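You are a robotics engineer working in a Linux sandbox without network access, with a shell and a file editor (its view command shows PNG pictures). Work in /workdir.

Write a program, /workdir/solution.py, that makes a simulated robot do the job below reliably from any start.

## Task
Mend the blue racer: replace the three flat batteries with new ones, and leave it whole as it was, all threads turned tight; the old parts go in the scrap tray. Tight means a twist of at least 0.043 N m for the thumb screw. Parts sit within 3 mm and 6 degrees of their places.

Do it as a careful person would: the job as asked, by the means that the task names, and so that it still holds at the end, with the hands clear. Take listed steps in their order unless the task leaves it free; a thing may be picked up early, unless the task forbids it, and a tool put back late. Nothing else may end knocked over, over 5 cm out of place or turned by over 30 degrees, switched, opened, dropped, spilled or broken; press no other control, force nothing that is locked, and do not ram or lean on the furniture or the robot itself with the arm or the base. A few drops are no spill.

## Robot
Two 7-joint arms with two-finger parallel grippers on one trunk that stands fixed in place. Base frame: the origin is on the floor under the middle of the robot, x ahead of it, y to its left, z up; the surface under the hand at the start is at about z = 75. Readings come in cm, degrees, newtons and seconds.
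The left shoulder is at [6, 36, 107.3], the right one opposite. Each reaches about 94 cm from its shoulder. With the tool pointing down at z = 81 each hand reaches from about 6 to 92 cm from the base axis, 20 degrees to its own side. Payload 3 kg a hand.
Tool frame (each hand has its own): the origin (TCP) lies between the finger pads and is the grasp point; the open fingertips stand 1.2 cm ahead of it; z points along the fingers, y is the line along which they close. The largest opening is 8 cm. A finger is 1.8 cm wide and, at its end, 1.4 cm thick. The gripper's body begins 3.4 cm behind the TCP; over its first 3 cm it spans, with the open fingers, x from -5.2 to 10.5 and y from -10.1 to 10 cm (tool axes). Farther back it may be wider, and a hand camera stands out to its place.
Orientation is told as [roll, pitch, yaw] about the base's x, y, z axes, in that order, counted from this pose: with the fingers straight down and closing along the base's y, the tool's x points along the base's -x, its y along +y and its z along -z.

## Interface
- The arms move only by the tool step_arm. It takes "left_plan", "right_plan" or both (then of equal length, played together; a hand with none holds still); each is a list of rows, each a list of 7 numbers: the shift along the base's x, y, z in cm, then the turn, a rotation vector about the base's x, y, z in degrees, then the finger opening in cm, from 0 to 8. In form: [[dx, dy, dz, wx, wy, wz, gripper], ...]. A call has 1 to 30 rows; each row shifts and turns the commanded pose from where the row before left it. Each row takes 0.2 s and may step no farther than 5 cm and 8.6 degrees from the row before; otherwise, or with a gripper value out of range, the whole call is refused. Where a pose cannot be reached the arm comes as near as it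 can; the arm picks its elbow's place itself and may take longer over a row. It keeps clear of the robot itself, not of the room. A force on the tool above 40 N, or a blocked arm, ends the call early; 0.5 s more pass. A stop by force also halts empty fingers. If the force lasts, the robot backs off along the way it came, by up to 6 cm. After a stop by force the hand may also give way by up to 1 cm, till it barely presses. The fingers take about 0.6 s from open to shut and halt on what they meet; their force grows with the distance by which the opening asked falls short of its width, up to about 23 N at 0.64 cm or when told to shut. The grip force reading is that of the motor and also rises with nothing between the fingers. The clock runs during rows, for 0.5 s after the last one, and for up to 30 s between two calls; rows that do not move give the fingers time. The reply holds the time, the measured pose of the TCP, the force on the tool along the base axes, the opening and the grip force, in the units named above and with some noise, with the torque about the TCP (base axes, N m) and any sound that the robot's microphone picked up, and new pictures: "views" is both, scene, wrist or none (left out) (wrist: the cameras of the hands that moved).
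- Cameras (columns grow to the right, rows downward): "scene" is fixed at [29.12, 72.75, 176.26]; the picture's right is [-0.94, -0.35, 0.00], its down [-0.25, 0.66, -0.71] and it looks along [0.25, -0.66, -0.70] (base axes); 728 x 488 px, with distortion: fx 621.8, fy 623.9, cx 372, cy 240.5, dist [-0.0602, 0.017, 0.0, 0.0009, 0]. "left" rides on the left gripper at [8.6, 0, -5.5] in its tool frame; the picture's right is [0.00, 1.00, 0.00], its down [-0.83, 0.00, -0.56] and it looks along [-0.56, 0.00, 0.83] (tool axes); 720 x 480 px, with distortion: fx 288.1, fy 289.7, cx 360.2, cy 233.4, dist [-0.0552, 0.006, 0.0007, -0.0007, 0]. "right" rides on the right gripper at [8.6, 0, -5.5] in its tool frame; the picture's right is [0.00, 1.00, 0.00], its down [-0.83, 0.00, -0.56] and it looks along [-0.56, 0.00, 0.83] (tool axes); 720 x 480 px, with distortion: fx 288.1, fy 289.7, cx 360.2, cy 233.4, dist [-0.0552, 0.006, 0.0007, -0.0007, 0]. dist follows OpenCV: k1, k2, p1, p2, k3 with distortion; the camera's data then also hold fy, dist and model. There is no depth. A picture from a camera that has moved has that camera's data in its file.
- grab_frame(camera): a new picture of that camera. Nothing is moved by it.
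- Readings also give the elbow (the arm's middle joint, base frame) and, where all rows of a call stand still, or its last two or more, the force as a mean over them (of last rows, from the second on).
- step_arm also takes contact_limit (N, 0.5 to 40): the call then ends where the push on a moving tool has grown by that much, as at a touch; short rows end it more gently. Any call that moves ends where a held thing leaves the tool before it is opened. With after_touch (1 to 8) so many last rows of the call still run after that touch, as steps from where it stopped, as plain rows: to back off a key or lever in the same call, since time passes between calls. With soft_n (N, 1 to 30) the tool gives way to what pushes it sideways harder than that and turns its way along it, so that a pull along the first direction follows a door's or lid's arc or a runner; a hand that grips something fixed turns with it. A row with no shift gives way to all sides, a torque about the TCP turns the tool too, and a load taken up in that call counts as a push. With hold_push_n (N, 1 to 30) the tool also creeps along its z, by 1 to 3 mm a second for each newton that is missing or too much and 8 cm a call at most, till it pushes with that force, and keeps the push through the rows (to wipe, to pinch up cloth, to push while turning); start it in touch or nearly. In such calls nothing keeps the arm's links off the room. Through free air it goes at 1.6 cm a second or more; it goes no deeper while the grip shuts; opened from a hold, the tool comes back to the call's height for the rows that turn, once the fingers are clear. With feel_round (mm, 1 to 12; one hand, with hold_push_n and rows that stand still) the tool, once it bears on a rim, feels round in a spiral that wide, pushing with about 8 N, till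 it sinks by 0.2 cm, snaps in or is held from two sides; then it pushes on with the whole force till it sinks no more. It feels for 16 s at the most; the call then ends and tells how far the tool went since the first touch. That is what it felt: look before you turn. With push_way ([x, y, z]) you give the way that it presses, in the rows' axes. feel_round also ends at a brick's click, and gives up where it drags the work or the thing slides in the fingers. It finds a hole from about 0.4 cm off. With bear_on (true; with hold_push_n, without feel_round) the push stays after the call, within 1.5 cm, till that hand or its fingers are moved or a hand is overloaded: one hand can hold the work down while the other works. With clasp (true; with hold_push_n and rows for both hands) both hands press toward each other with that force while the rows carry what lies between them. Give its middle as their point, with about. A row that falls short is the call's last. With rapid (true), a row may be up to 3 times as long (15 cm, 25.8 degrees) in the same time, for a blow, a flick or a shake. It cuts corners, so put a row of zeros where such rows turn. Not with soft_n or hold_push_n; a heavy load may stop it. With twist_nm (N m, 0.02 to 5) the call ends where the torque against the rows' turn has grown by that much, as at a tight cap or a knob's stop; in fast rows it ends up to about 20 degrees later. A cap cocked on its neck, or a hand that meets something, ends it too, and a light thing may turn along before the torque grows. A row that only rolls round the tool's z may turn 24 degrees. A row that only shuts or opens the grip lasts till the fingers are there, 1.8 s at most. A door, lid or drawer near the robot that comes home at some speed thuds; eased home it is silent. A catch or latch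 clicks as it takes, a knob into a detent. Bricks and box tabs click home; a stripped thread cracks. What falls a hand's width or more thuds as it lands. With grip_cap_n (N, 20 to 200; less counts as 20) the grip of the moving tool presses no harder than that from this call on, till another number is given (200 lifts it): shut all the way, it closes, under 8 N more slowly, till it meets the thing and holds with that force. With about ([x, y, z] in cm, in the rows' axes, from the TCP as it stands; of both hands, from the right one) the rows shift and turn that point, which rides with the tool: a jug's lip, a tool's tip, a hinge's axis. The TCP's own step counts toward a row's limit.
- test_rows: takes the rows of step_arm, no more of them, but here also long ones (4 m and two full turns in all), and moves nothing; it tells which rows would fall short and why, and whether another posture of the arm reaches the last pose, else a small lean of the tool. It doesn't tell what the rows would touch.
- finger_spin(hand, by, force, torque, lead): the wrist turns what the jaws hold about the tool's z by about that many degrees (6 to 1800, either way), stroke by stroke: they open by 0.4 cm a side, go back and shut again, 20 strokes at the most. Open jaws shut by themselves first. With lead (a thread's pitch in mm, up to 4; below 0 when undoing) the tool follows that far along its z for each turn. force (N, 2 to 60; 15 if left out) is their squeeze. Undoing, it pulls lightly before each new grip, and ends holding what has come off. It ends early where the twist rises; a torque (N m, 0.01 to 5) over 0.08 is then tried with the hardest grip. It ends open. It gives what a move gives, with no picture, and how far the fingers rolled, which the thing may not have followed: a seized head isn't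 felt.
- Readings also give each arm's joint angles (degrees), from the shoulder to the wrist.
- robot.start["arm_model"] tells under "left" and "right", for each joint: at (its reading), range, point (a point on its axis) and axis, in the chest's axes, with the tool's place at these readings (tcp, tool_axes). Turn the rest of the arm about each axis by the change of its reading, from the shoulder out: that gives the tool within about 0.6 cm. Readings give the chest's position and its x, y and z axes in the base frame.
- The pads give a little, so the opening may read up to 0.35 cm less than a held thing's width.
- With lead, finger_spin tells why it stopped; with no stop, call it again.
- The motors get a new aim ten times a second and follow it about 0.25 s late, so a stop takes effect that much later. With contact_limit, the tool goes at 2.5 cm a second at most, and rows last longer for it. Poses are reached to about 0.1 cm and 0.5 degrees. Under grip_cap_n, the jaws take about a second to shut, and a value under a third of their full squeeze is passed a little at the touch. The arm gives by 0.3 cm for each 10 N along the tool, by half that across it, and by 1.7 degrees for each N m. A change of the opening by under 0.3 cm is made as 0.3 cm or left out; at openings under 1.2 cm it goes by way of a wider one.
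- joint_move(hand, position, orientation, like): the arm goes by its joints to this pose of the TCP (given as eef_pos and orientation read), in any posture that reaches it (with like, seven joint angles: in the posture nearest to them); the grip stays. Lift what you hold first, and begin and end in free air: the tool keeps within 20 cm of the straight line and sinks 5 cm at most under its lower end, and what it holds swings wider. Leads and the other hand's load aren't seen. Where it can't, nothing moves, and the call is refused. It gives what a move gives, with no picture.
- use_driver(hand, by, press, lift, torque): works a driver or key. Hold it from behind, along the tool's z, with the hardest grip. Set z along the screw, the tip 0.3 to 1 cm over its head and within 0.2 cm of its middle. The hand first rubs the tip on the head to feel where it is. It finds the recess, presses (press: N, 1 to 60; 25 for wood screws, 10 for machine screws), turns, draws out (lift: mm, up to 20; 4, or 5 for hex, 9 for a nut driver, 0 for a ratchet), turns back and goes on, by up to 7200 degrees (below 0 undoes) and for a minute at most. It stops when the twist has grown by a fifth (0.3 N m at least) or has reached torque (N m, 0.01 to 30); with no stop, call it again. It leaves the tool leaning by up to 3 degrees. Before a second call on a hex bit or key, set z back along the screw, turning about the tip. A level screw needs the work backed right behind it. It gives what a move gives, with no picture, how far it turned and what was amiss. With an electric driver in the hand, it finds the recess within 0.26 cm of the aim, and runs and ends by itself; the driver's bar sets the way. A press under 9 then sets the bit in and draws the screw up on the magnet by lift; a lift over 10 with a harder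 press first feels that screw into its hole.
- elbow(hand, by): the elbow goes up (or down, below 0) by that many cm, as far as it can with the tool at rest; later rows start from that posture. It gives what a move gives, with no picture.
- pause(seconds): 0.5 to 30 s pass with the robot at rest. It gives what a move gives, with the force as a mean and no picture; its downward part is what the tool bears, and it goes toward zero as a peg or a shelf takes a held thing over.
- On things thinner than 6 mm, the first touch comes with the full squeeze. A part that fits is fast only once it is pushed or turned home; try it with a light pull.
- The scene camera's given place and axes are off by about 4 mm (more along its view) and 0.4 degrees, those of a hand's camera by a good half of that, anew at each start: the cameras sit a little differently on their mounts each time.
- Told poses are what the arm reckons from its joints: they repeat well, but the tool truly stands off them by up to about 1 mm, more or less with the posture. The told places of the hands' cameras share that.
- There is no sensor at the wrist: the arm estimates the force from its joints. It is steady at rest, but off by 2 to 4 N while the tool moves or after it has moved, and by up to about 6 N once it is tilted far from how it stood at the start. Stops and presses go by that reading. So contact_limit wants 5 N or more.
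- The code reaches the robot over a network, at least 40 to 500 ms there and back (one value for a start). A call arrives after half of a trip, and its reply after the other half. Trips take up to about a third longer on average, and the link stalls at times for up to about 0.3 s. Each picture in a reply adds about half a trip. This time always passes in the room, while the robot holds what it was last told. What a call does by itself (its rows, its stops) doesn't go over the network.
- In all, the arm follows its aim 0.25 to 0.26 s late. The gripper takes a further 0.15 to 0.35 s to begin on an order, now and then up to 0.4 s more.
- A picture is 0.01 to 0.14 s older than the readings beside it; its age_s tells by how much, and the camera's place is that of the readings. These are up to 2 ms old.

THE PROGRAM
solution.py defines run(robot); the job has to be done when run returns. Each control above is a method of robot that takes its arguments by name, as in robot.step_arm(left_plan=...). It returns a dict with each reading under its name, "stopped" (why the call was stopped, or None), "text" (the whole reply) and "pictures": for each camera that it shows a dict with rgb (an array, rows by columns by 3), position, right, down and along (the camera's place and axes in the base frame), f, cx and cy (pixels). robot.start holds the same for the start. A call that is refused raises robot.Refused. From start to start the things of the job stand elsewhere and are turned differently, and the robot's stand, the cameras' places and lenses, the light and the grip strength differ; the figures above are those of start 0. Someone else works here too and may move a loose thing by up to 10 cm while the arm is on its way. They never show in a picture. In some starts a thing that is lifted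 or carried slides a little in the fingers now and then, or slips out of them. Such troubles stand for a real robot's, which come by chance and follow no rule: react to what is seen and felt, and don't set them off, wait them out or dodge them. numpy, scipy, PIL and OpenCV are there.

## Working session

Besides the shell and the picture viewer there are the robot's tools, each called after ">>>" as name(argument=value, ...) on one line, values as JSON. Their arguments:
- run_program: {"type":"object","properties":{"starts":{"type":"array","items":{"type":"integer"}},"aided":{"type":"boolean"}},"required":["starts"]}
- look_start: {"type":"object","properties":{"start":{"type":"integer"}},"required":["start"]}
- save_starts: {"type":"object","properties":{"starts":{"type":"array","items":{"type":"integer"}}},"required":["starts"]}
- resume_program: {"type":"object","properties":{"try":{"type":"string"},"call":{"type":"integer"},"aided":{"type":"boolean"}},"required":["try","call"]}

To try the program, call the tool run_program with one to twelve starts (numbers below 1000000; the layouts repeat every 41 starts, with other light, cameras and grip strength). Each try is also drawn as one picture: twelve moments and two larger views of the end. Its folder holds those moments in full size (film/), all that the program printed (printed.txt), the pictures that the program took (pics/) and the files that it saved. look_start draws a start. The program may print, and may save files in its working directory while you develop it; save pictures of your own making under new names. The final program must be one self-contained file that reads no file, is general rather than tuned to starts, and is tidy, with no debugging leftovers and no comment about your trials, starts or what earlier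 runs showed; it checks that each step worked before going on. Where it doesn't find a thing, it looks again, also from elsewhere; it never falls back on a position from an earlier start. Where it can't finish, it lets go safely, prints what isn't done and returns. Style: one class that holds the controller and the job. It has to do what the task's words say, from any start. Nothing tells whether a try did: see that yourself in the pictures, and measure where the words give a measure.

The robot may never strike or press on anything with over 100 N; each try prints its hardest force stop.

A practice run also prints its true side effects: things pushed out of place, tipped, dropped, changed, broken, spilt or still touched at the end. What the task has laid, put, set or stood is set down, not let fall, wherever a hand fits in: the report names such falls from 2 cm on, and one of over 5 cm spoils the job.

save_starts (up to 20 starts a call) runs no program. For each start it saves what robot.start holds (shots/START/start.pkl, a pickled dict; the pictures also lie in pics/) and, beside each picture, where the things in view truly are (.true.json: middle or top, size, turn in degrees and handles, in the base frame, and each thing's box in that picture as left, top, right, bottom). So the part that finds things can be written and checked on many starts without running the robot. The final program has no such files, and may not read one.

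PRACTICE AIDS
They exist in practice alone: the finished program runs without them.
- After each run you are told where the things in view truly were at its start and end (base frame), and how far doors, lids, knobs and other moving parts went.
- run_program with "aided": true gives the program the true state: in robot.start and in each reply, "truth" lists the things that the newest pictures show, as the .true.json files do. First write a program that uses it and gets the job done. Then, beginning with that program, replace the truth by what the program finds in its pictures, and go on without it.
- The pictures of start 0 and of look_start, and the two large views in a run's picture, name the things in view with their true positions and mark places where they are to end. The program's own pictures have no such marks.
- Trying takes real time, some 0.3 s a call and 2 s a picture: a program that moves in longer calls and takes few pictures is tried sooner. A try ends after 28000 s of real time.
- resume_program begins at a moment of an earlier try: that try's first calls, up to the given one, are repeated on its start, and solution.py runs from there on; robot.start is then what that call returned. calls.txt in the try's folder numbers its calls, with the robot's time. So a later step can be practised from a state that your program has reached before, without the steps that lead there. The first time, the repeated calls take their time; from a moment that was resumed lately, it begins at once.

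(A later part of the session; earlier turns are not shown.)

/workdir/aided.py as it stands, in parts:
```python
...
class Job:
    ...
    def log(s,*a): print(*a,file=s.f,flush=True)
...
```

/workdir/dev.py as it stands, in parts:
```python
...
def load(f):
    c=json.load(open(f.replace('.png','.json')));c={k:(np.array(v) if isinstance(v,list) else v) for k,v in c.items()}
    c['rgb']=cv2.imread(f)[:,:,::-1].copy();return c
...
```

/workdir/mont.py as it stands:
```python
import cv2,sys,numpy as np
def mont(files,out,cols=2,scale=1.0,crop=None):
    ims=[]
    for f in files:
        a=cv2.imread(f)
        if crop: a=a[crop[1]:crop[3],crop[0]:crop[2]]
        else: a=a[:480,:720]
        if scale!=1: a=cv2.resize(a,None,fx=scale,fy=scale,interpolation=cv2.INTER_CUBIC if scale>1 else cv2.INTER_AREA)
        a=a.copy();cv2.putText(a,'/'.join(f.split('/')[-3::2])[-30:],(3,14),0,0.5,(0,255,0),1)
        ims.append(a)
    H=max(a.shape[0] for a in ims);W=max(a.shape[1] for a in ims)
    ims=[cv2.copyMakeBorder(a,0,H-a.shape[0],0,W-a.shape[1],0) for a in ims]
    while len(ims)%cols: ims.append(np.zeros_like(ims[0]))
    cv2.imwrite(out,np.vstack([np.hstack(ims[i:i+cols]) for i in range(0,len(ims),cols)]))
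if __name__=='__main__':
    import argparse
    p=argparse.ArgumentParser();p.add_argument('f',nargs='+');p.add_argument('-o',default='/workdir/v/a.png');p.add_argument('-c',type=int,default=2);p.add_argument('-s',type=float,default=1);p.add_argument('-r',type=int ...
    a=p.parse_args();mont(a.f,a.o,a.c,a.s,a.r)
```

```bash
cd /workdir; echo == 14; grep -n -i "left the\|thud\|limit at" runs/026_*/log.txt | cut -c1-260; grep -A12 'l cell cover\[66.3' runs/026_start14/log.txt | tail -24 | cut -c1-210; echo == 18; tail -22 runs/026_start18/log.txt | cut -c1-210
```

```text
== 14
runs/026_start14/log.txt:234:c173 343.4 l go[65.89, 27.88, 75.93, -89.0, 0.0] [66.61, 27.85, 78.38] [4.4, 0.0, -89.2] F [0.0, 0.7, 2.9] w 7.6 0.0 j7 -71.7 stopped in row 2 (left hand): the force on the tool passed its limit at 45 N (the readings ['stops so far
runs/026_start18/log.txt:75:c55 143.4 l go[68.3, 7.0, 88.6, -90.0, 0.0] [68.3, 7.0, 88.57] [-0.2, -0.2, -90.0] F [0.8, 0.4, -1.2] w 5.28 0.1 j7 -54.9 stopped in row 3 (left hand): the held thing left the tool; the commanded pose is now the  
c61 145.1 l flat battery[63.3, 4.5, 88.6, -90.0, 0.0] [63.26, 4.49, 88.57] [-0.3, 0.2, -89.6] F [0.2, 0.8, -0.4] w 5.96 0.1 j7 -51.4  
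        T [('flat ', [63.3, 9.5, 83.0], -89.0, 0), ('flat ', [63.3, 7.0, 83.0], 91.0, 0), ('flat ', [63.3, 4.5, 83.0], -89.0, 0)]
c62 146.6 l go[63.3, 4.5, 84.65, -90.0, 0.0] [63.25, 4.47, 84.65] [-0.2, 0.1, -89.6] F [0.4, -0.1, 0.3] w 5.96 0.0 j7 -50.3  
c63 147.7 l go[63.35, 4.53, 84.65, -90.0, 0.0] [63.34, 4.58, 84.65] [-0.3, 0.1, -89.6] F [0.5, 0.4, -1.0] w 5.96 0.1 j7 -50.5  
c64 148.7 l go[63.31, 4.45, 84.65, -90.0, 0.0] [63.27, 4.5, 84.65] [-0.2, 0.1, -89.6] F [0.2, 0.3, -1.3] w 5.96 0.1 j7 -50.4  
c65 150.2 l go[63.31, 4.45, 84.65, -90.0, 0.0] [63.27, 4.5, 84.65] [-0.2, 0.1, -89.6] F [0.0, 0.6, -1.1] w 4.81 19.6 j7 -50.4  
c66 151.6 l flat battery[63.31, 4.45, 86.15, -90.0, 0.0] [63.29, 4.48, 86.16] [-0.2, 0.1, -89.6] F [-0.3, -0.5, -0.8] w 4.81 19.4 j7 -50.7  
        T [('flat ', [63.3, 9.5, 83.0], -89.0, 0), ('flat ', [63.3, 7.0, 83.0], 91.0, 0), ('flat ', [63.4, 4.5, 84.5], -89.0, 0)]
c67 153.0 l go[63.31, 4.45, 88.6, -90.0, 0.0] [63.27, 4.49, 88.57] [-0.3, 0.1, -89.6] F [-0.5, 0.0, 0.4] w 4.81 19.1 j7 -51.4  
c68 156.1 l scrap tray flat battery[55.5, 27.7, 88.6, 0.0, 0.0] [55.53, 27.71, 88.57] [-0.1, 0.1, -0.1] F [-0.9, 0.2, -0.4] w 4.8 19.5 j7 10.2  
--
c168 336.8 l cell cover[66.3, 27.7, 88.6, -90.0, 0.0] [66.3, 27.68, 88.56] [0.0, 0.4, -90.2] F [0.1, -0.2, -0.2] w 7.6 0.0 j7 -76.4  
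        T [('cell ', [66.3, 26.9, 76.9], -89.0, 0)]
c169 338.5 l cell cover[66.28, 27.8, 80.85, -89.0, 0.0] [66.22, 27.78, 80.9] [-0.1, 0.4, -89.6] F [-0.6, -0.4, 0.8] w 7.6 0.1 j7 -74.0  
        T [('cell ', [68.8, 25.3, 76.9], -90.0, 0)]
c170 340.1 l go[66.28, 27.8, 77.85, -89.0, 0.0] [66.38, 27.77, 78.57] [1.2, 0.3, -89.5] F [-4.2, 1.0, 13.9] w 7.58 0.1 j7 -73.1  
c171 341.1 l go[66.19, 27.83, 77.13, -89.0, 0.0] [66.44, 27.78, 78.49] [2.2, 0.2, -89.5] F [-8.3, 1.0, 26.3] w 7.51 0.0 j7 -72.7  
c172 342.4 l go[66.03, 27.85, 76.49, -89.0, 0.0] [66.43, 27.77, 78.41] [3.3, 0.0, -89.2] F [-9.1, 2.0, 36.9] w 7.53 0.1 j7 -72.2  
c173 343.4 l go[65.89, 27.88, 75.93, -89.0, 0.0] [66.61, 27.85, 78.38] [4.4, 0.0, -89.2] F [0.0, 0.7, 2.9] w 7.6 0.0 j7 -71.7 stopped in row 2 (left hand): the force on the tool passed its limit at 45 N (the re
c174 347.5 l go[66.61, 27.85, 78.38, -89.0, 0.0] [66.62, 27.81, 78.66] [3.9, 0.0, -89.0] F [-1.6, 2.3, 11.0] w 0.06 0.1 j7 -71.8  ['stops so far: 1, the hardest at 45 N']
c175 349.2 l cell cover[66.61, 27.85, 80.38, -89.0, 0.0] [66.51, 27.77, 80.26] [3.7, 0.0, -89.1] F [-0.2, 1.0, -1.0] w 0.07 0.0 j7 -72.3  ['stops so far: 1, the hardest at 45 N']
        T [('cell ', [69.6, 25.2, 76.9], -90.0, 0)]
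c176 351.1 l go[66.61, 27.85, 88.6, -89.0, 0.0] [66.46, 27.78, 88.51] [3.7, -0.1, -89.0] F [0.7, -0.2, -0.8] w 0.07 0.0 j7 -74.6  ['stops so far: 1, the hardest at 45 N']
c177 353.6 l cell cover[63.3, 7.0, 88.6, -90.0, 0.0] [63.2, 6.98, 88.46] [3.7, 0.0, -89.9] F [0.2, 0.0, 0.2] w 0.07 0.1 j7 -53.2  ['stops so far: 1, the hardest at 45 N']
== 18
c45 116.7 l go[68.3, 7.0, 84.55, -90.0, 0.0] [68.29, 7.02, 84.56] [-0.3, -0.2, -90.0] F [0.6, -1.0, 0.1] w 7.4 0.1 j7 -54.1  
c46 120.1 r go[65.3, -13.7, 94.6, 90.0, -25.0] [65.29, -13.63, 94.55] [0.0, -25.2, 90.1] F [-0.6, -0.3, 0.1] w 3.0 0.0 j7 -98.5  
c47 123.5 r hold[68.3, -1.7, 85.6, 90.0, -25.0] [68.27, -1.7, 85.59] [-0.1, -25.0, 90.0] F [-0.3, 0.0, -1.6] w 3.0 0.0 j7 -78.3  
        T []
c48 127.2 r go[68.3, -1.7, 84.1, 90.0, -25.0] [68.29, -1.7, 84.59] [-0.1, -25.1, 90.0] F [-1.5, 0.0, 0.2] w 3.0 0.0 j7 -77.4 stopped in row 14 (right hand): the force on the tool changed by as much as was asked
c49 129.6 r hold[68.29, -1.7, 84.59, 90.0, -25.0] [68.33, -1.69, 84.58] [-0.1, -25.1, 90.1] F [-6.8, -1.5, 15.2] w 3.05 2.0 j7 -77.4  
        T []
c50 131.8 l cell cover[68.3, 7.0, 84.55, -90.0, 0.0] [68.31, 6.91, 84.51] [-0.2, -0.2, -90.0] F [-0.2, -2.9, 0.5] w 5.85 19.5 j7 -54.1  
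        T [('cell ', [68.3, 6.1, 83.6], -90.0, 0)]
c51 135.0 l cell cover[68.3, 7.0, 85.55, -90.0, 0.0] [68.28, 7.01, 85.56] [-0.2, -0.2, -90.0] F [0.5, -0.7, -0.5] w 5.85 19.1 j7 -54.3  ['heard: pop']
        T [('cell ', [68.3, 6.2, 84.7], -90.0, 0)]
c52 136.8 r go[68.3, -4.7, 88.6, 90.0, -25.0] [68.23, -4.71, 87.85] [-0.1, -25.1, 90.0] F [-0.5, -0.1, -0.8] w 3.0 0.1 j7 -79.4  
c53 138.4 r go[65.3, -13.7, 94.6, 90.0, -25.0] [65.2, -13.69, 93.83] [-0.1, -25.1, 90.0] F [-0.6, 0.0, -0.1] w 3.0 0.1 j7 -88.2  
c54 141.9 r go[45.0, -45.0, 110.0, 0.0, 0.0] [44.93, -45.0, 109.23] [0.1, -0.2, 0.0] F [-1.2, -0.1, -0.8] w 3.0 0.1 j7 -21.4  
c55 143.4 l go[68.3, 7.0, 88.6, -90.0, 0.0] [68.3, 7.0, 88.57] [-0.2, -0.2, -90.0] F [0.8, 0.4, -1.2] w 5.28 0.1 j7 -54.9 stopped in row 3 (left hand): the held thing left the tool; the commanded pose is now th
c56 145.9 l cell cover[71.3, 27.7, 88.6, -90.0, 0.0] [71.3, 27.78, 88.6] [-0.2, -0.1, -89.9] F [0.8, -0.4, -0.2] w 0.0 0.0 j7 -73.6  
        T [('cell ', [68.3, 6.1, 83.8], -90.0, 0)]
c57 148.2 l cell cover[71.3, 27.7, 78.8, -90.0, 0.0] [71.36, 27.71, 78.84] [-0.2, 0.0, -90.0] F [0.5, 0.3, 0.1] w 0.0 0.1 j7 -71.4  
        T [('cell ', [68.3, 6.1, 83.8], -90.0, 0)]
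c58 152.2 l go[71.3, 27.7, 77.3, -90.0, 0.0] [71.35, 27.7, 77.66] [-0.2, 0.0, -90.0] F [0.5, -0.6, 1.3] w 0.0 0.1 j7 -71.1 stopped in row 15 (left hand): the force on the tool changed by as much as was asked; t
c59 153.4 l fail thumb screw cell cover flat battery fresh battery scrap tray[71.35, 27.7, 80.66, -90.0, 0.0] [71.33, 27.7, 80.64] [-0.2, 0.0, -90.0] F [1.3, 0.0, 0.2] w 0.0 0.0 j7 -71.7  
        T [('fresh', [59.3, -9.7, 77.7], -90.0, 0), ('fresh', [59.3, -13.5, 77.7], -90.0, 0), ('fresh', [59.3, -17.3, 77.7], -90.0, 0), ('cell ', [68.3, 6.1, 83.8], -90.0, 0), ('thumb', [56.9, -3.4, 77.7], -14.
```

```bash
cd /workdir && cat > slide.py <<'E'
import pickle,glob,sys,numpy as np
from scipy.spatial.transform import Rotation as Rot
for d in sorted(glob.glob(sys.argv[1])):
    M=pickle.load(open(d+'/meta.pkl','rb'));prev=None;out=[]
    for m in M:
        h=m['hand']
        if not h: continue
        r=m['read'];p=np.array(r[h+'_eef_pos']);R=Rot.from_euler('xyz',r[h+'_orientation'],degrees=True)
        if r[h+'_grip_force']<10 or r[h+'_width']<.5: prev=None;continue
        c=[t for t in m['truth'] if t['name'] in('thumb screw','cell cover','flat battery','fresh battery')]
        c=[t for t in c if {'t':1.47,'c':5.85,'f':4.81}[t['name'][0]]-r[h+'_width']<.3 and {'t':1.47,'c':5.85,'f':4.81}[t['name'][0]]-r[h+'_width']>-.3]
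        if not c: continue
        t=min(c,key=lambda t:np.linalg.norm(np.array(t['centre'])-p));o=R.inv().apply(np.array(t['centre'])-p)
        if np.linalg.norm(o)>3: continue
        if prev is not None and np.linalg.norm(o-prev[0])>.17: out.append((m['call'],t['name'],(o-prev[0]).round(2).tolist(),t['tilt'],r[h+'_orientation'][1]))
        prev=(o,)
    print(d,out)
E
python3 slide.py 'runs/02[36]*'; python3 slide.py 'runs/01[678]*'
```

```text
runs/023_start2 [(35, 'thumb screw', [-0.12, 0.03, 0.41], 0, 0.0), (38, 'thumb screw', [-0.2, 0.02, -0.01], 0, 0.1)]
runs/023_start3 [(32, 'thumb screw', [-0.01, -0.03, 0.39], 0, 0.2), (185, 'thumb screw', [0.08, -0.02, -0.2], 0, 0.1)]
runs/023_start4 [(31, 'thumb screw', [0.06, -0.07, 0.43], 1, 0.5)]
runs/023_start5 [(37, 'thumb screw', [-0.11, 0.07, 0.42], 0, 0.2), (187, 'thumb screw', [0.02, -0.02, -0.32], 0, -0.1)]
runs/023_start6 [(36, 'thumb screw', [0.08, -0.0, 0.42], 0, 0.3)]
runs/023_start7 [(34, 'thumb screw', [0.03, 0.03, 0.41], 0, 0.0), (202, 'thumb screw', [0.02, -0.02, -0.34], 0, 0.2)]
runs/026_start11 [(31, 'thumb screw', [0.03, 0.0, 0.43], 0, 0.0), (195, 'thumb screw', [-0.17, 0.06, -0.26], 0, 0.4)]
runs/026_start12 [(31, 'thumb screw', [0.02, 0.02, 0.38], 0, 0.0), (156, 'fresh battery', [-0.17, -0.14, -0.16], 0, -0.1), (208, 'thumb screw', [0.01, -0.03, -0.25], 0, 0.4)]
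runs/026_start13 [(36, 'thumb screw', [-0.12, 0.01, 0.35], 0, 0.4), (196, 'thumb screw', [-0.01, 0.07, -0.18], 0, 0.7)]
runs/026_start14 [(31, 'thumb screw', [0.06, 0.05, 0.45], 0, -0.1), (93, 'flat battery', [0.15, 0.05, -0.12], 1, 0.1)]
runs/026_start15 [(35, 'thumb screw', [0.16, -0.05, 0.38], 0, -0.1), (83, 'flat battery', [-0.03, -0.05, -0.16], 1, 0.1), (191, 'thumb screw', [-0.04, 0.02, -0.21], 0, -0.3)]
runs/026_start16 [(33, 'thumb screw', [-0.05, 0.0, 0.42], 0, 0.0), (128, 'fresh battery', [0.01, 0.09, -0.2], 1, 0.0), (211, 'thumb screw', [-0.13, 0.12, -0.18], 0, 0.1)]
runs/026_start17 [(32, 'thumb screw', [-0.05, 0.03, 0.43], 0, 0.1), (187, 'thumb screw', [0.17, -0.02, -0.16], 0, -0.1)]
runs/026_start18 [(31, 'thumb screw', [-0.09, 0.01, 0.43], 0, 0.3)]
runs/026_start8 [(35, 'thumb screw', [-0.01, 0.0, 0.36], 1, 0.2), (190, 'thumb screw', [0.07, 0.01, -0.26], 0, -0.1)]
runs/026_start9 [(37, 'thumb screw', [-0.02, -0.03, 0.43], 0, 0.3), (40, 'thumb screw', [0.03, -0.21, 0.04], 0, 0.1), (130, 'fresh battery', [-0.18, -0.05, -0.04], 0, -0.1), (147, 'fresh battery', [0.12, -0.08, 0.1], 1, -1.5), (176, 'thumb screw', [0.03, 0.19, -0.03], 1, -0.1), (197, 'thumb screw', [-0.06, -0.06, -0.29], 0, -0.1)]Traceback (most recent call last):
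  File "/workdir/slide.py", line 4, in <module>
    M=pickle.load(open(d+'/meta.pkl','rb'));prev=None;out=[]
                  ~~~~^^^^^^^^^^^^^^^^^^^^
FileNotFoundError: [Errno 2] No such file or directory: 'runs/016_start0/meta.pkl'
```

```bash
cd /workdir && cat > data.py <<'E'
import pickle,glob,cv2,numpy as np,os
def run(d):
    M=pickle.load(open(d+'/meta.pkl','rb'));F=sorted(glob.glob(d+'/pics/*.png'),key=lambda f:int(os.path.basename(f).split('_')[0]));out=[];k=0
    for m in M:
        n=len(m['cams']);fs=F[k:k+n]
        if m['tag']=='start' and not all(os.path.basename(f).startswith('000') for f in fs): continue
        k+=n
        for f in fs:
            name=os.path.basename(f)[:-4].split('_')[1];c={a:(np.array(b) if isinstance(b,(list,tuple)) else b) for a,b in m['cams'][name].items()}
            c.update(file=f,name=name,tag=m['tag'],truth=m['truth'],read=m['read'],call=m['call']);out.append(c)
    return out
def rgb(c):
    if 'rgb' not in c: c['rgb']=cv2.imread(c['file'])[:,:,::-1].copy()
    return c['rgb']
E
python3 -c "
import data
for i,c in enumerate(data.run('runs/026_start8')): print(i,c['file'][-13:-4],c['tag'][:60],end=' | ')
print({k:v for k,v in c.items() if k not in('truth','read')})
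"
```

```text
0 000_scene start | 1 /000_left start | 2 000_right start | 3 /003_left cal[67.3, 7.0, 97.1, 0.0, 0.0] | 4 /006_left cal[72.3, 5.0, 90.1, 60.0, 0.0] | 5 /008_left cal[72.3, 5.0, 90.1, 0.0, 0.0] | 6 /011_left cal[71.3, 4.0, 90.1, -90.0, 0.0] | 7 /013_left cal[71.3, 7.0, 90.1, -180.0, 0.0] | 8 /015_left thumb screw[73.3, 1.1, 88.6, -216.41, 0.0] | 9 /016_left thumb screw[73.3, 1.1, 86.7, -216.41, 0.0] | 10 /025_left thumb screw[73.28, 1.12, 85.51, 71.59, 0.0] | 11 /046_left thumb screw[73.28, 1.12, 85.51, 71.59, 0.0] | 12 /048_left thumb screw[73.28, 1.12, 87.01, 71.59, 0.0] | 13 /050_left thumb screw[61.9, -3.45, 88.6, 0.0, 0.0] | 14 /052_left thumb screw[61.9, -3.45, 81.6, 0.0, 0.0] | 15 /056_left thumb screw[61.9, -3.44, 79.03, 0.0, 0.0] | 16 /058_left thumb screw[61.87, -3.47, 80.23, 0.0, 0.0] | 17 /060_left thumb screw[61.99, -3.46, 82.38, 0.0, 0.0] | 18 /063_left cell cover[73.3, 7.0, 88.6, -90.0, 0.0] | 19 067_right hold[73.3, -1.7, 85.6, 90.0, -25.0] | 20 070_right hold[73.34, -1.65, 84.6, 90.0, -25.0] | 21 /071_left cell cover[73.3, 7.0, 84.55, -90.0, 0.0] | 22 /073_left cell cover[73.3, 7.0, 85.55, -90.0, 0.0] | 23 /079_left cell cover[76.3, 27.7, 88.6, -90.0, 0.0] | 24 /080_left cell cover[76.3, 27.7, 78.8, -90.0, 0.0] | 25 /084_left cell cover[76.33, 27.66, 81.88, -90.0, 0.0] | 26 /086_left flat battery[73.3, 4.5, 88.6, -90.0, 0.0] | 27 /092_left flat battery[73.38, 4.47, 86.19, -90.0, 0.0] | 28 /094_left scrap tray flat battery[65.5, 27.7, 88.6, 0.0, 0.0] | 29 /097_left flat battery[67.6, 27.7, 78.95, 0.0, 0.0] | 30 /099_left scrap tray flat battery[67.6, 27.7, 84.95, 0.0, 0.0] | 31 /102_left flat battery[73.3, 7.0, 88.6, -90.0, 0.0] | 32 /109_left flat battery[73.36, 6.99, 86.23, -90.0, 0.0] | 33 /111_left scrap tray flat battery[65.5, 27.7, 88.6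, 0.0, 0.0] | 34 /113_left flat battery[65.5, 27.7, 78.95, 0.0, 0.0] | 35 /116_left scrap tray flat battery[65.48, 27.69, 85.16, 0.0, 0.0] | 36 /118_left flat battery[73.3, 9.5, 88.6, -90.0, 0.0] | 37 /121_left flat battery[73.3, 9.5, 86.15, -90.0, 0.0] | 38 /124_left scrap tray flat battery[65.5, 27.7, 88.6, 0.0, 0.0] | 39 /126_left flat battery[63.4, 27.7, 78.95, 0.0, 0.0] | 40 /129_left scrap tray flat battery[63.42, 27.68, 85.16, 0.0, 0.0] | 41 /131_left fresh battery[64.3, -9.7, 88.6, -90.0, 0.0] | 42 /132_left fresh battery[64.22, -9.7, 81.85, -90.0, 0.0] | 43 /139_left fresh battery[64.16, -9.72, 81.36, -90.0, 0.0] | 44 /141_left fresh battery[73.22, 4.5, 88.6, -90.0, 0.0] | 45 /142_left fresh battery[73.22, 4.5, 87.15, -90.0, 0.0] | 46 /148_left fresh battery[73.25, 4.47, 88.67, -90.0, 0.0] | 47 /149_left fresh battery[64.3, -17.3, 88.6, -90.0, 0.0] | 48 /150_left fresh battery[64.22, -17.3, 81.85, -90.0, 0.0] | 49 /153_left fresh battery[64.22, -17.3, 81.35, -90.0, 0.0] | 50 /156_left fresh battery[73.22, 9.5, 88.6, -90.0, 0.0] | 51 /157_left fresh battery[73.22, 9.5, 87.15, -90.0, 0.0] | 52 /164_left fresh battery[73.27, 9.49, 88.66, -90.0, 0.0] | 53 /166_left fresh battery[64.3, -13.5, 88.6, -90.0, 0.0] | 54 /167_left fresh battery[64.22, -13.5, 81.85, -90.0, 0.0] | 55 /173_left fresh battery[64.17, -13.54, 81.38, -90.0, 0.0] | 56 /175_left fresh battery[73.38, 7.0, 88.6, 90.0, 0.0] | 57 /177_left fresh battery[73.38, 7.0, 87.15, 90.0, 0.0] | 58 /184_left fresh battery[73.33, 7.05, 88.65, 90.0, 0.0] | 59 /185_left cell cover[76.3, 27.7, 88.6, -90.0, 0.0] | 60 /187_left cell cover[76.3, 27.6, 80.85, -90.0, 0.0] | 61 /190_left cell cover[76.3, 27.6, 79.85, -90.0, 0.0] | 62 /192_left cell cover[73.3, 7.0, 88.6, -90.0, 0.0] | 63 /193_left cell cover[73.3, 7.0, 86.6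, -90.0, 0.0] | 64 /199_left cell cover[73.3, 7.0, 87.91, -90.0, 0.0] | 65 /201_left thumb screw[61.9, -3.45, 88.6, 0.0, 0.0] | 66 /202_left thumb screw[61.9, -3.5, 81.35, 0.0, 0.0] | 67 /205_left thumb screw[61.9, -3.5, 81.35, 0.0, 0.0] | 68 /207_left thumb screw[73.3, 1.1, 88.6, 71.59, 0.0] | 69 /209_left thumb screw[73.3, 1.1, 87.9, 71.59, 0.0] | 70 /212_left thumb screw[73.3, 1.07, 85.3, 71.59, 0.0] | 71 /213_left thumb screw[73.33, 1.08, 85.5, -216.41, 0.0] | 72 /227_left thumb screw[73.23, 1.13, 85.46, -216.41, 0.0] | 73 /231_left thumb screw[73.29, 1.06, 91.38, -93.4, 0.0] | {'position': array([73.83,  9.65, 96.83]), 'right': array([ 0.9983, -0.0577,  0.0035]), 'down': array([-0.0497, -0.8265,  0.5608]), 'along': array([-0.0294, -0.56  , -0.828 ]), 'f': 288.1, 'cx': 360.2, 'cy': 233.4, 'fy': 289.7, 'dist': array([-0.0552,  0.006 ,  0.0007, -0.0007,  0.    ]), 'model': 'radial', 'age_s': 0.031, 'file': 'runs/026_start8/pics/231_left.png', 'name': 'left', 'tag': 'thumb screw[73.29, 1.06, 91.38, -93.4, 0.0]', 'call': 193}
```

```bash
cd /workdir && P=runs/026_start8/pics; python3 mont.py $P/003_left.png $P/008_left.png $P/011_left.png $P/016_left.png $P/052_left.png $P/079_left.png $P/086_left.png $P/142_left.png $P/185_left.png -c 3 -s 0.9 -o v/a.png
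```

```text
(no output)
```

View /workdir/v/a.png

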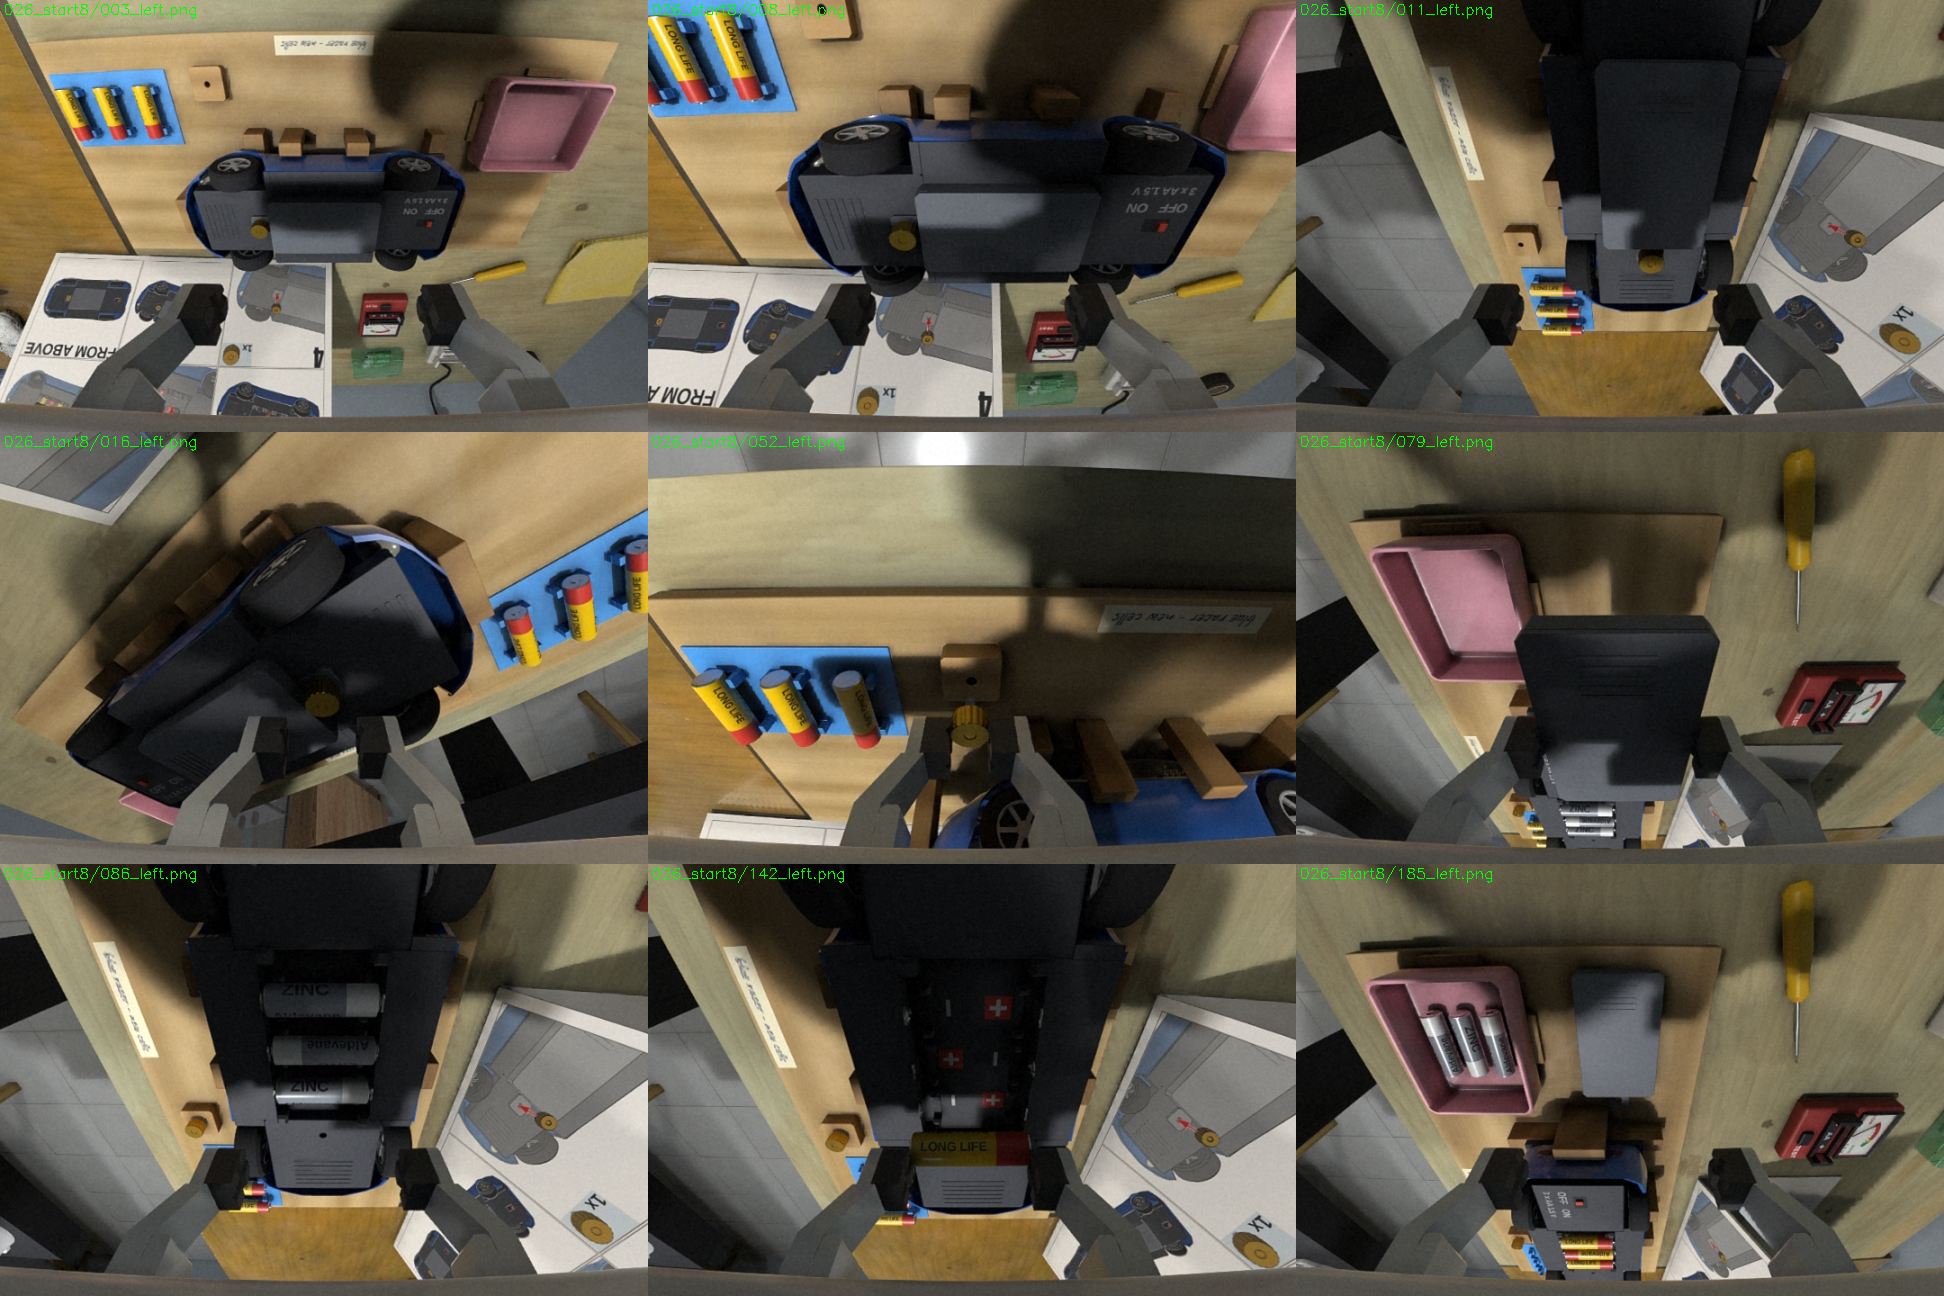

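```bash
cd /workdir && cat > vis.py <<'E'
import numpy as np,cv2,data,glob
from types import SimpleNamespace as NS
from scipy.spatial.transform import Rotation as Rot
from scipy.optimize import least_squares
from scipy import ndimage as ndi
def view(c,mount=np.zeros(6)):
    v=NS(c=c,at0=c['position'],axes0=np.array([c['right'],c['down'],c['along']]),f=np.array([c['f'],c['fy']]),mid=np.array([c['cx'],c['cy']]),dist=c['dist'])
    return mounted(v,mount)
def mounted(v,m):
    v.at=v.at0+m[:3]@v.axes0;v.axes=Rot.from_rotvec(m[3:6],degrees=True).as_matrix()@v.axes0;return v
def project(v,P):
    q=(np.asarray(P,float)-v.at)@v.axes.T;z=np.maximum(q[...,2],1e-3);x,y=q[...,0]/z,q[...,1]/z;r=x*x+y*y;k1,k2,p1,p2,k3=v.dist;g=1+r*(k1+r*(k2+r*k3))
    return np.stack([x*g+2*p1*x*y+p2*(r+2*x*x),y*g+p1*(r+2*y*y)+2*p2*x*y],-1)*v.f+v.mid
def plan(v,im,ctr,half,res):
    t=[np.arange(-h,h+res/2,res) for h in np.broadcast_to(half,2)];X,Y=np.meshgrid(*t,indexing='ij');P=np.stack([X,Y,0*X],-1)+ctr
    uv=np.clip(project(v,P),-9,9999).astype('f4');return cv2.remap(im,uv,None,cv2.INTER_LINEAR),P
def logs(v): return np.log(data.rgb(v.c).astype('f4')+8)
def truth(c,n): return [np.array(t['centre']) for t in c['truth'] if t['name']==n]
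def hole(v,P,half=.8):
    res=.025;im,G=plan(v,logs(v).mean(2),P,half+.6,res)
    if im.min()<=0: return None
    r=np.hypot(*np.mgrid[-20:21,-20:21])*res;k=-1.*(r<.2)/(r<.2).sum()+1.*((r>.3)&(r<.5))/((r>.3)&(r<.5)).sum()
    s=cv2.filter2D(im,-1,k)[24:-24,24:-24];i=np.unravel_index(s.argmax(),s.shape);i=np.array(i)+24
    if s.max()<.4: return None
    w=np.exp(im[i[0]-20:i[0]+21,i[1]-20:i[1]+21]);hi=np.median(w[(r>.35)&(r<.5)]);lo=w[r<.1].mean();w=np.clip(((hi-w)/(hi-lo)-.25)*2,0,1)*(r<.4)
    p=(G[i[0]-20:i[0]+21,i[1]-20:i[1]+21]*w[...,None]).sum((0,1))/w.sum()
    return project(v,p),s.max(),np.sqrt(w.sum()/np.pi)*res
def bay(C): return truth(C[0],'cell cover')[0]+[0,.9,-.5]
def calib(C,h,out=False):
    H=bay(C)+[-11.4,-10.45,-5.5];obs=[]
    for c in C:
        if c['name']!=h or c['tag']=='start': continue
        if truth(c,'thumb screw') and truth(c,'thumb screw')[0][2]<81 : break
        v=view(c);o=hole(v,H)
        if o and .17<o[2]<.3: obs.append((v,*o))
    if len(obs)<4: return None
    def res(x): return np.r_[np.concatenate([(project(mounted(v,x[:6]),H+[*x[6:],0])-uv) for v,uv,*_ in obs]),x[:3]/.3*.5,x[3:6]/.3*.5]
    s=least_squares(res,np.zeros(8),loss='soft_l1')
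    if out: print(h,len(obs),s.x.round(2),'rms',s.fun[:-6].std().round(2),'max',abs(s.fun[:-6]).max().round(1),'r',np.mean([o[3] for o in obs]).round(3),'s',np.min([o[2] for o in obs]).round(2))
    return s.x[:6]
if __name__=='__main__':
    np.set_printoptions(suppress=True,linewidth=200)
    for d in sorted(glob.glob('runs/02[36]*')):
        C=data.run(d)
        for h in('left','right'):
            print(d[5:],end=' ');r=calib(C,h,True)
            if r is None: print(end='\r')
E
python3 vis.py | sed 's/.*\r//'
```

```text
023_start2 right 7 [-0.18 -0.29 -0.2   0.3  -0.1   0.09  0.19  0.  ] rms 1.65 max 6.2 r 0.263 s 0.58
023_start3 right 8 [-0.16  0.04  0.   -0.06 -0.63  0.02  0.02 -0.14] rms 2.96 max 7.6 r 0.26 s 0.51
023_start4 left 9 [-0.02  0.32 -0.44 -0.11 -0.08 -0.16  0.21 -0.04] rms 1.16 max 4.9 r 0.256 s 0.41
023_start5 right 7 [-0.03  0.09  0.04 -0.28  0.3   0.04  0.11 -0.03] rms 4.1 max 15.6 r 0.257 s 0.49
023_start6 right 8 [-0.21  0.07  0.06  0.51 -0.93 -2.37 -0.18  0.15] rms 2.98 max 6.0 r 0.261 s 0.63
023_start7 left 5 [-0.08  0.01 -0.05 -0.06 -0.02  0.17  0.13 -0.05] rms 0.27 max 0.4 r 0.249 s 1.32
026_start11 left 7 [ 0.23 -0.3   0.2   0.1  -0.2   0.39  0.2  -0.14] rms 0.24 max 0.5 r 0.251 s 1.51
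026_start12 left 5 [ 0.13  0.09 -0.01  0.03 -0.22 -0.02  0.14 -0.06] rms 0.26 max 0.6 r 0.263 s 1.28
026_start13 right 7 [-0.08 -0.23 -0.3   0.32 -0.17 -0.27  0.05 -0.03] rms 2.13 max 8.1 r 0.252 s 0.42
026_start14 left 5 [ 0.1   0.07 -0.13 -0.12 -0.21 -0.14  0.13 -0.02] rms 0.26 max 0.6 r 0.253 s 1.06
026_start15 left 8 [ 0.04 -0.01  0.1   0.13 -0.3  -0.11  0.18 -0.1 ] rms 0.21 max 0.6 r 0.254 s 1.31
026_start16 left 5 [ 0.03  0.1   0.06  0.06  0.02  0.19  0.12 -0.05] rms 0.28 max 0.6 r 0.262 s 1.53
026_start17 right 6 [ 0.04 -0.21  0.15 -0.    0.01  0.21  0.07 -0.03] rms 0.21 max 0.4 r 0.246 s 1.04
026_start18 left 7 [ 0.23  0.05  0.    0.06 -0.02  0.2   0.15 -0.11] rms 0.25 max 0.5 r 0.244 s 1.34
026_start8 left 8 [-0.02 -0.05 -0.12  0.18 -0.23  0.19  0.27 -0.03] rms 1.36 max 5.4 r 0.266 s 0.9
026_start9 right 6 [-0.1  -0.24  0.21  0.07 -0.21 -0.25  0.04  0.16] rms 0.14 max 0.3 r 0.241 s 1.09
```

```bash
cd /workdir && python3 - <<'E'
s=open('vis.py').read()
s=s.replace("""k=-1.*(r<.2)/(r<.2).sum()+1.*((r>.3)&(r<.5))/((r>.3)&(r<.5)).sum()
    s=cv2.filter2D(im,-1,k)[24:-24,24:-24]""","""b=cv2.GaussianBlur(im,(0,0),3)
    s=(np.min([np.roll(b,(int(17*np.cos(a)),int(17*np.sin(a))),(0,1)) for a in np.arange(12)*np.pi/6],0)-b)[24:-24,24:-24]""")
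s=s.replace("if s.max()<.4","if s.max()<.6").replace("[-11.4,-10.45,-5.5]","[-11.25,-10.5,-5.5]").replace("if len(obs)<4","if len(obs)<3")
open('vis.py','w').write(s)
E
python3 vis.py | sed 's/.*\r//'
cat > t1.py <<'E'
from vis import *
import sys
C=data.run('runs/026_start11');m=calib(C,'left');B=bay(C)
def show(c,ctr,half,res):
    v=view(c,m);im,P=plan(v,data.rgb(c),ctr,half,res);im=(255*(im/255.)**.55).astype('u1')[:,:,::-1].copy();h=np.broadcast_to(half,2)
    for i in range(-int(h[0]),int(h[0])+1):
        for j in range(-int(h[1]),int(h[1])+1): cv2.circle(im,(int((j+h[1])/res+.5),int((i+h[0])/res+.5)),1,(0,255,0) if i%5 or j%5 else (0,0,255),-1)
    return im
if __name__=='__main__':
    a=show(C[3],B+[-3,0,-6.7],(14,29),.04);b=show(C[3],B+[-3,0,-.9],(14,29),.04)
    cv2.imwrite('v/a.png',np.vstack([a,b]))
E
python3 t1.py
```

```text
023_start2 right 6 [-0.17 -0.19 -0.17 -0.07 -0.06  0.19  0.03  0.04] rms 0.25 max 0.5 r 0.264 s 1.23
023_start3 right 6 [ 0.05 -0.05  0.02  0.15 -0.21  0.06 -0.15 -0.04] rms 0.13 max 0.3 r 0.255 s 1.19
023_start4 left 8 [-0.02  0.32 -0.43 -0.1  -0.05 -0.09  0.08 -0.01] rms 0.22 max 0.4 r 0.257 s 0.92
023_start5 right 6 [-0.11  0.03 -0.02 -0.02  0.11 -0.07 -0.04  0.01] rms 0.1 max 0.2 r 0.256 s 1.14
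023_start6 right 6 [ 0.2  -0.03  0.13  0.51 -0.36 -1.04 -0.2   0.04] rms 2.11 max 6.8 r 0.256 s 0.6
023_start7 left 5 [-0.07  0.02 -0.05 -0.06 -0.01  0.19 -0.02 -0.01] rms 0.25 max 0.4 r 0.246 s 0.64
026_start11 left 7 [ 0.23 -0.3   0.2   0.11 -0.19  0.4   0.05 -0.1 ] rms 0.24 max 0.5 r 0.25 s 1.06
026_start12 left 4 [ 0.17  0.07 -0.    0.05 -0.12 -0.01 -0.03 -0.01] rms 0.05 max 0.1 r 0.255 s 0.87
026_start13 right 6 [-0.07 -0.15 -0.25  0.06 -0.1  -0.17 -0.09 -0.  ] rms 0.25 max 0.5 r 0.253 s 1.2
026_start14 left 4 [ 0.13  0.02 -0.16 -0.05 -0.14 -0.14 -0.05  0.04] rms 0.11 max 0.2 r 0.245 s 0.96
026_start15 left 8 [ 0.06 -0.01  0.11  0.14 -0.28 -0.11  0.03 -0.04] rms 0.2 max 0.5 r 0.253 s 0.76
026_start16 left 5 [ 0.03  0.1   0.05  0.05  0.03  0.2  -0.04 -0.01] rms 0.27 max 0.6 r 0.259 s 0.91
026_start17 right 6 [ 0.04 -0.21  0.15 -0.    0.01  0.21 -0.08  0.02] rms 0.21 max 0.4 r 0.245 s 1.04
026_start18 left 7 [ 0.24  0.05 -0.    0.06 -0.02  0.2  -0.01 -0.06] rms 0.25 max 0.5 r 0.243 s 1.06
026_start8 left 7 [ 0.08 -0.06 -0.1   0.14 -0.03  0.24  0.11  0.03] rms 0.27 max 0.6 r 0.262 s 0.93
026_start9 right 6 [-0.1  -0.24  0.21  0.07 -0.21 -0.25 -0.11  0.21] rms 0.14 max 0.3 r 0.24 s 1.11
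```

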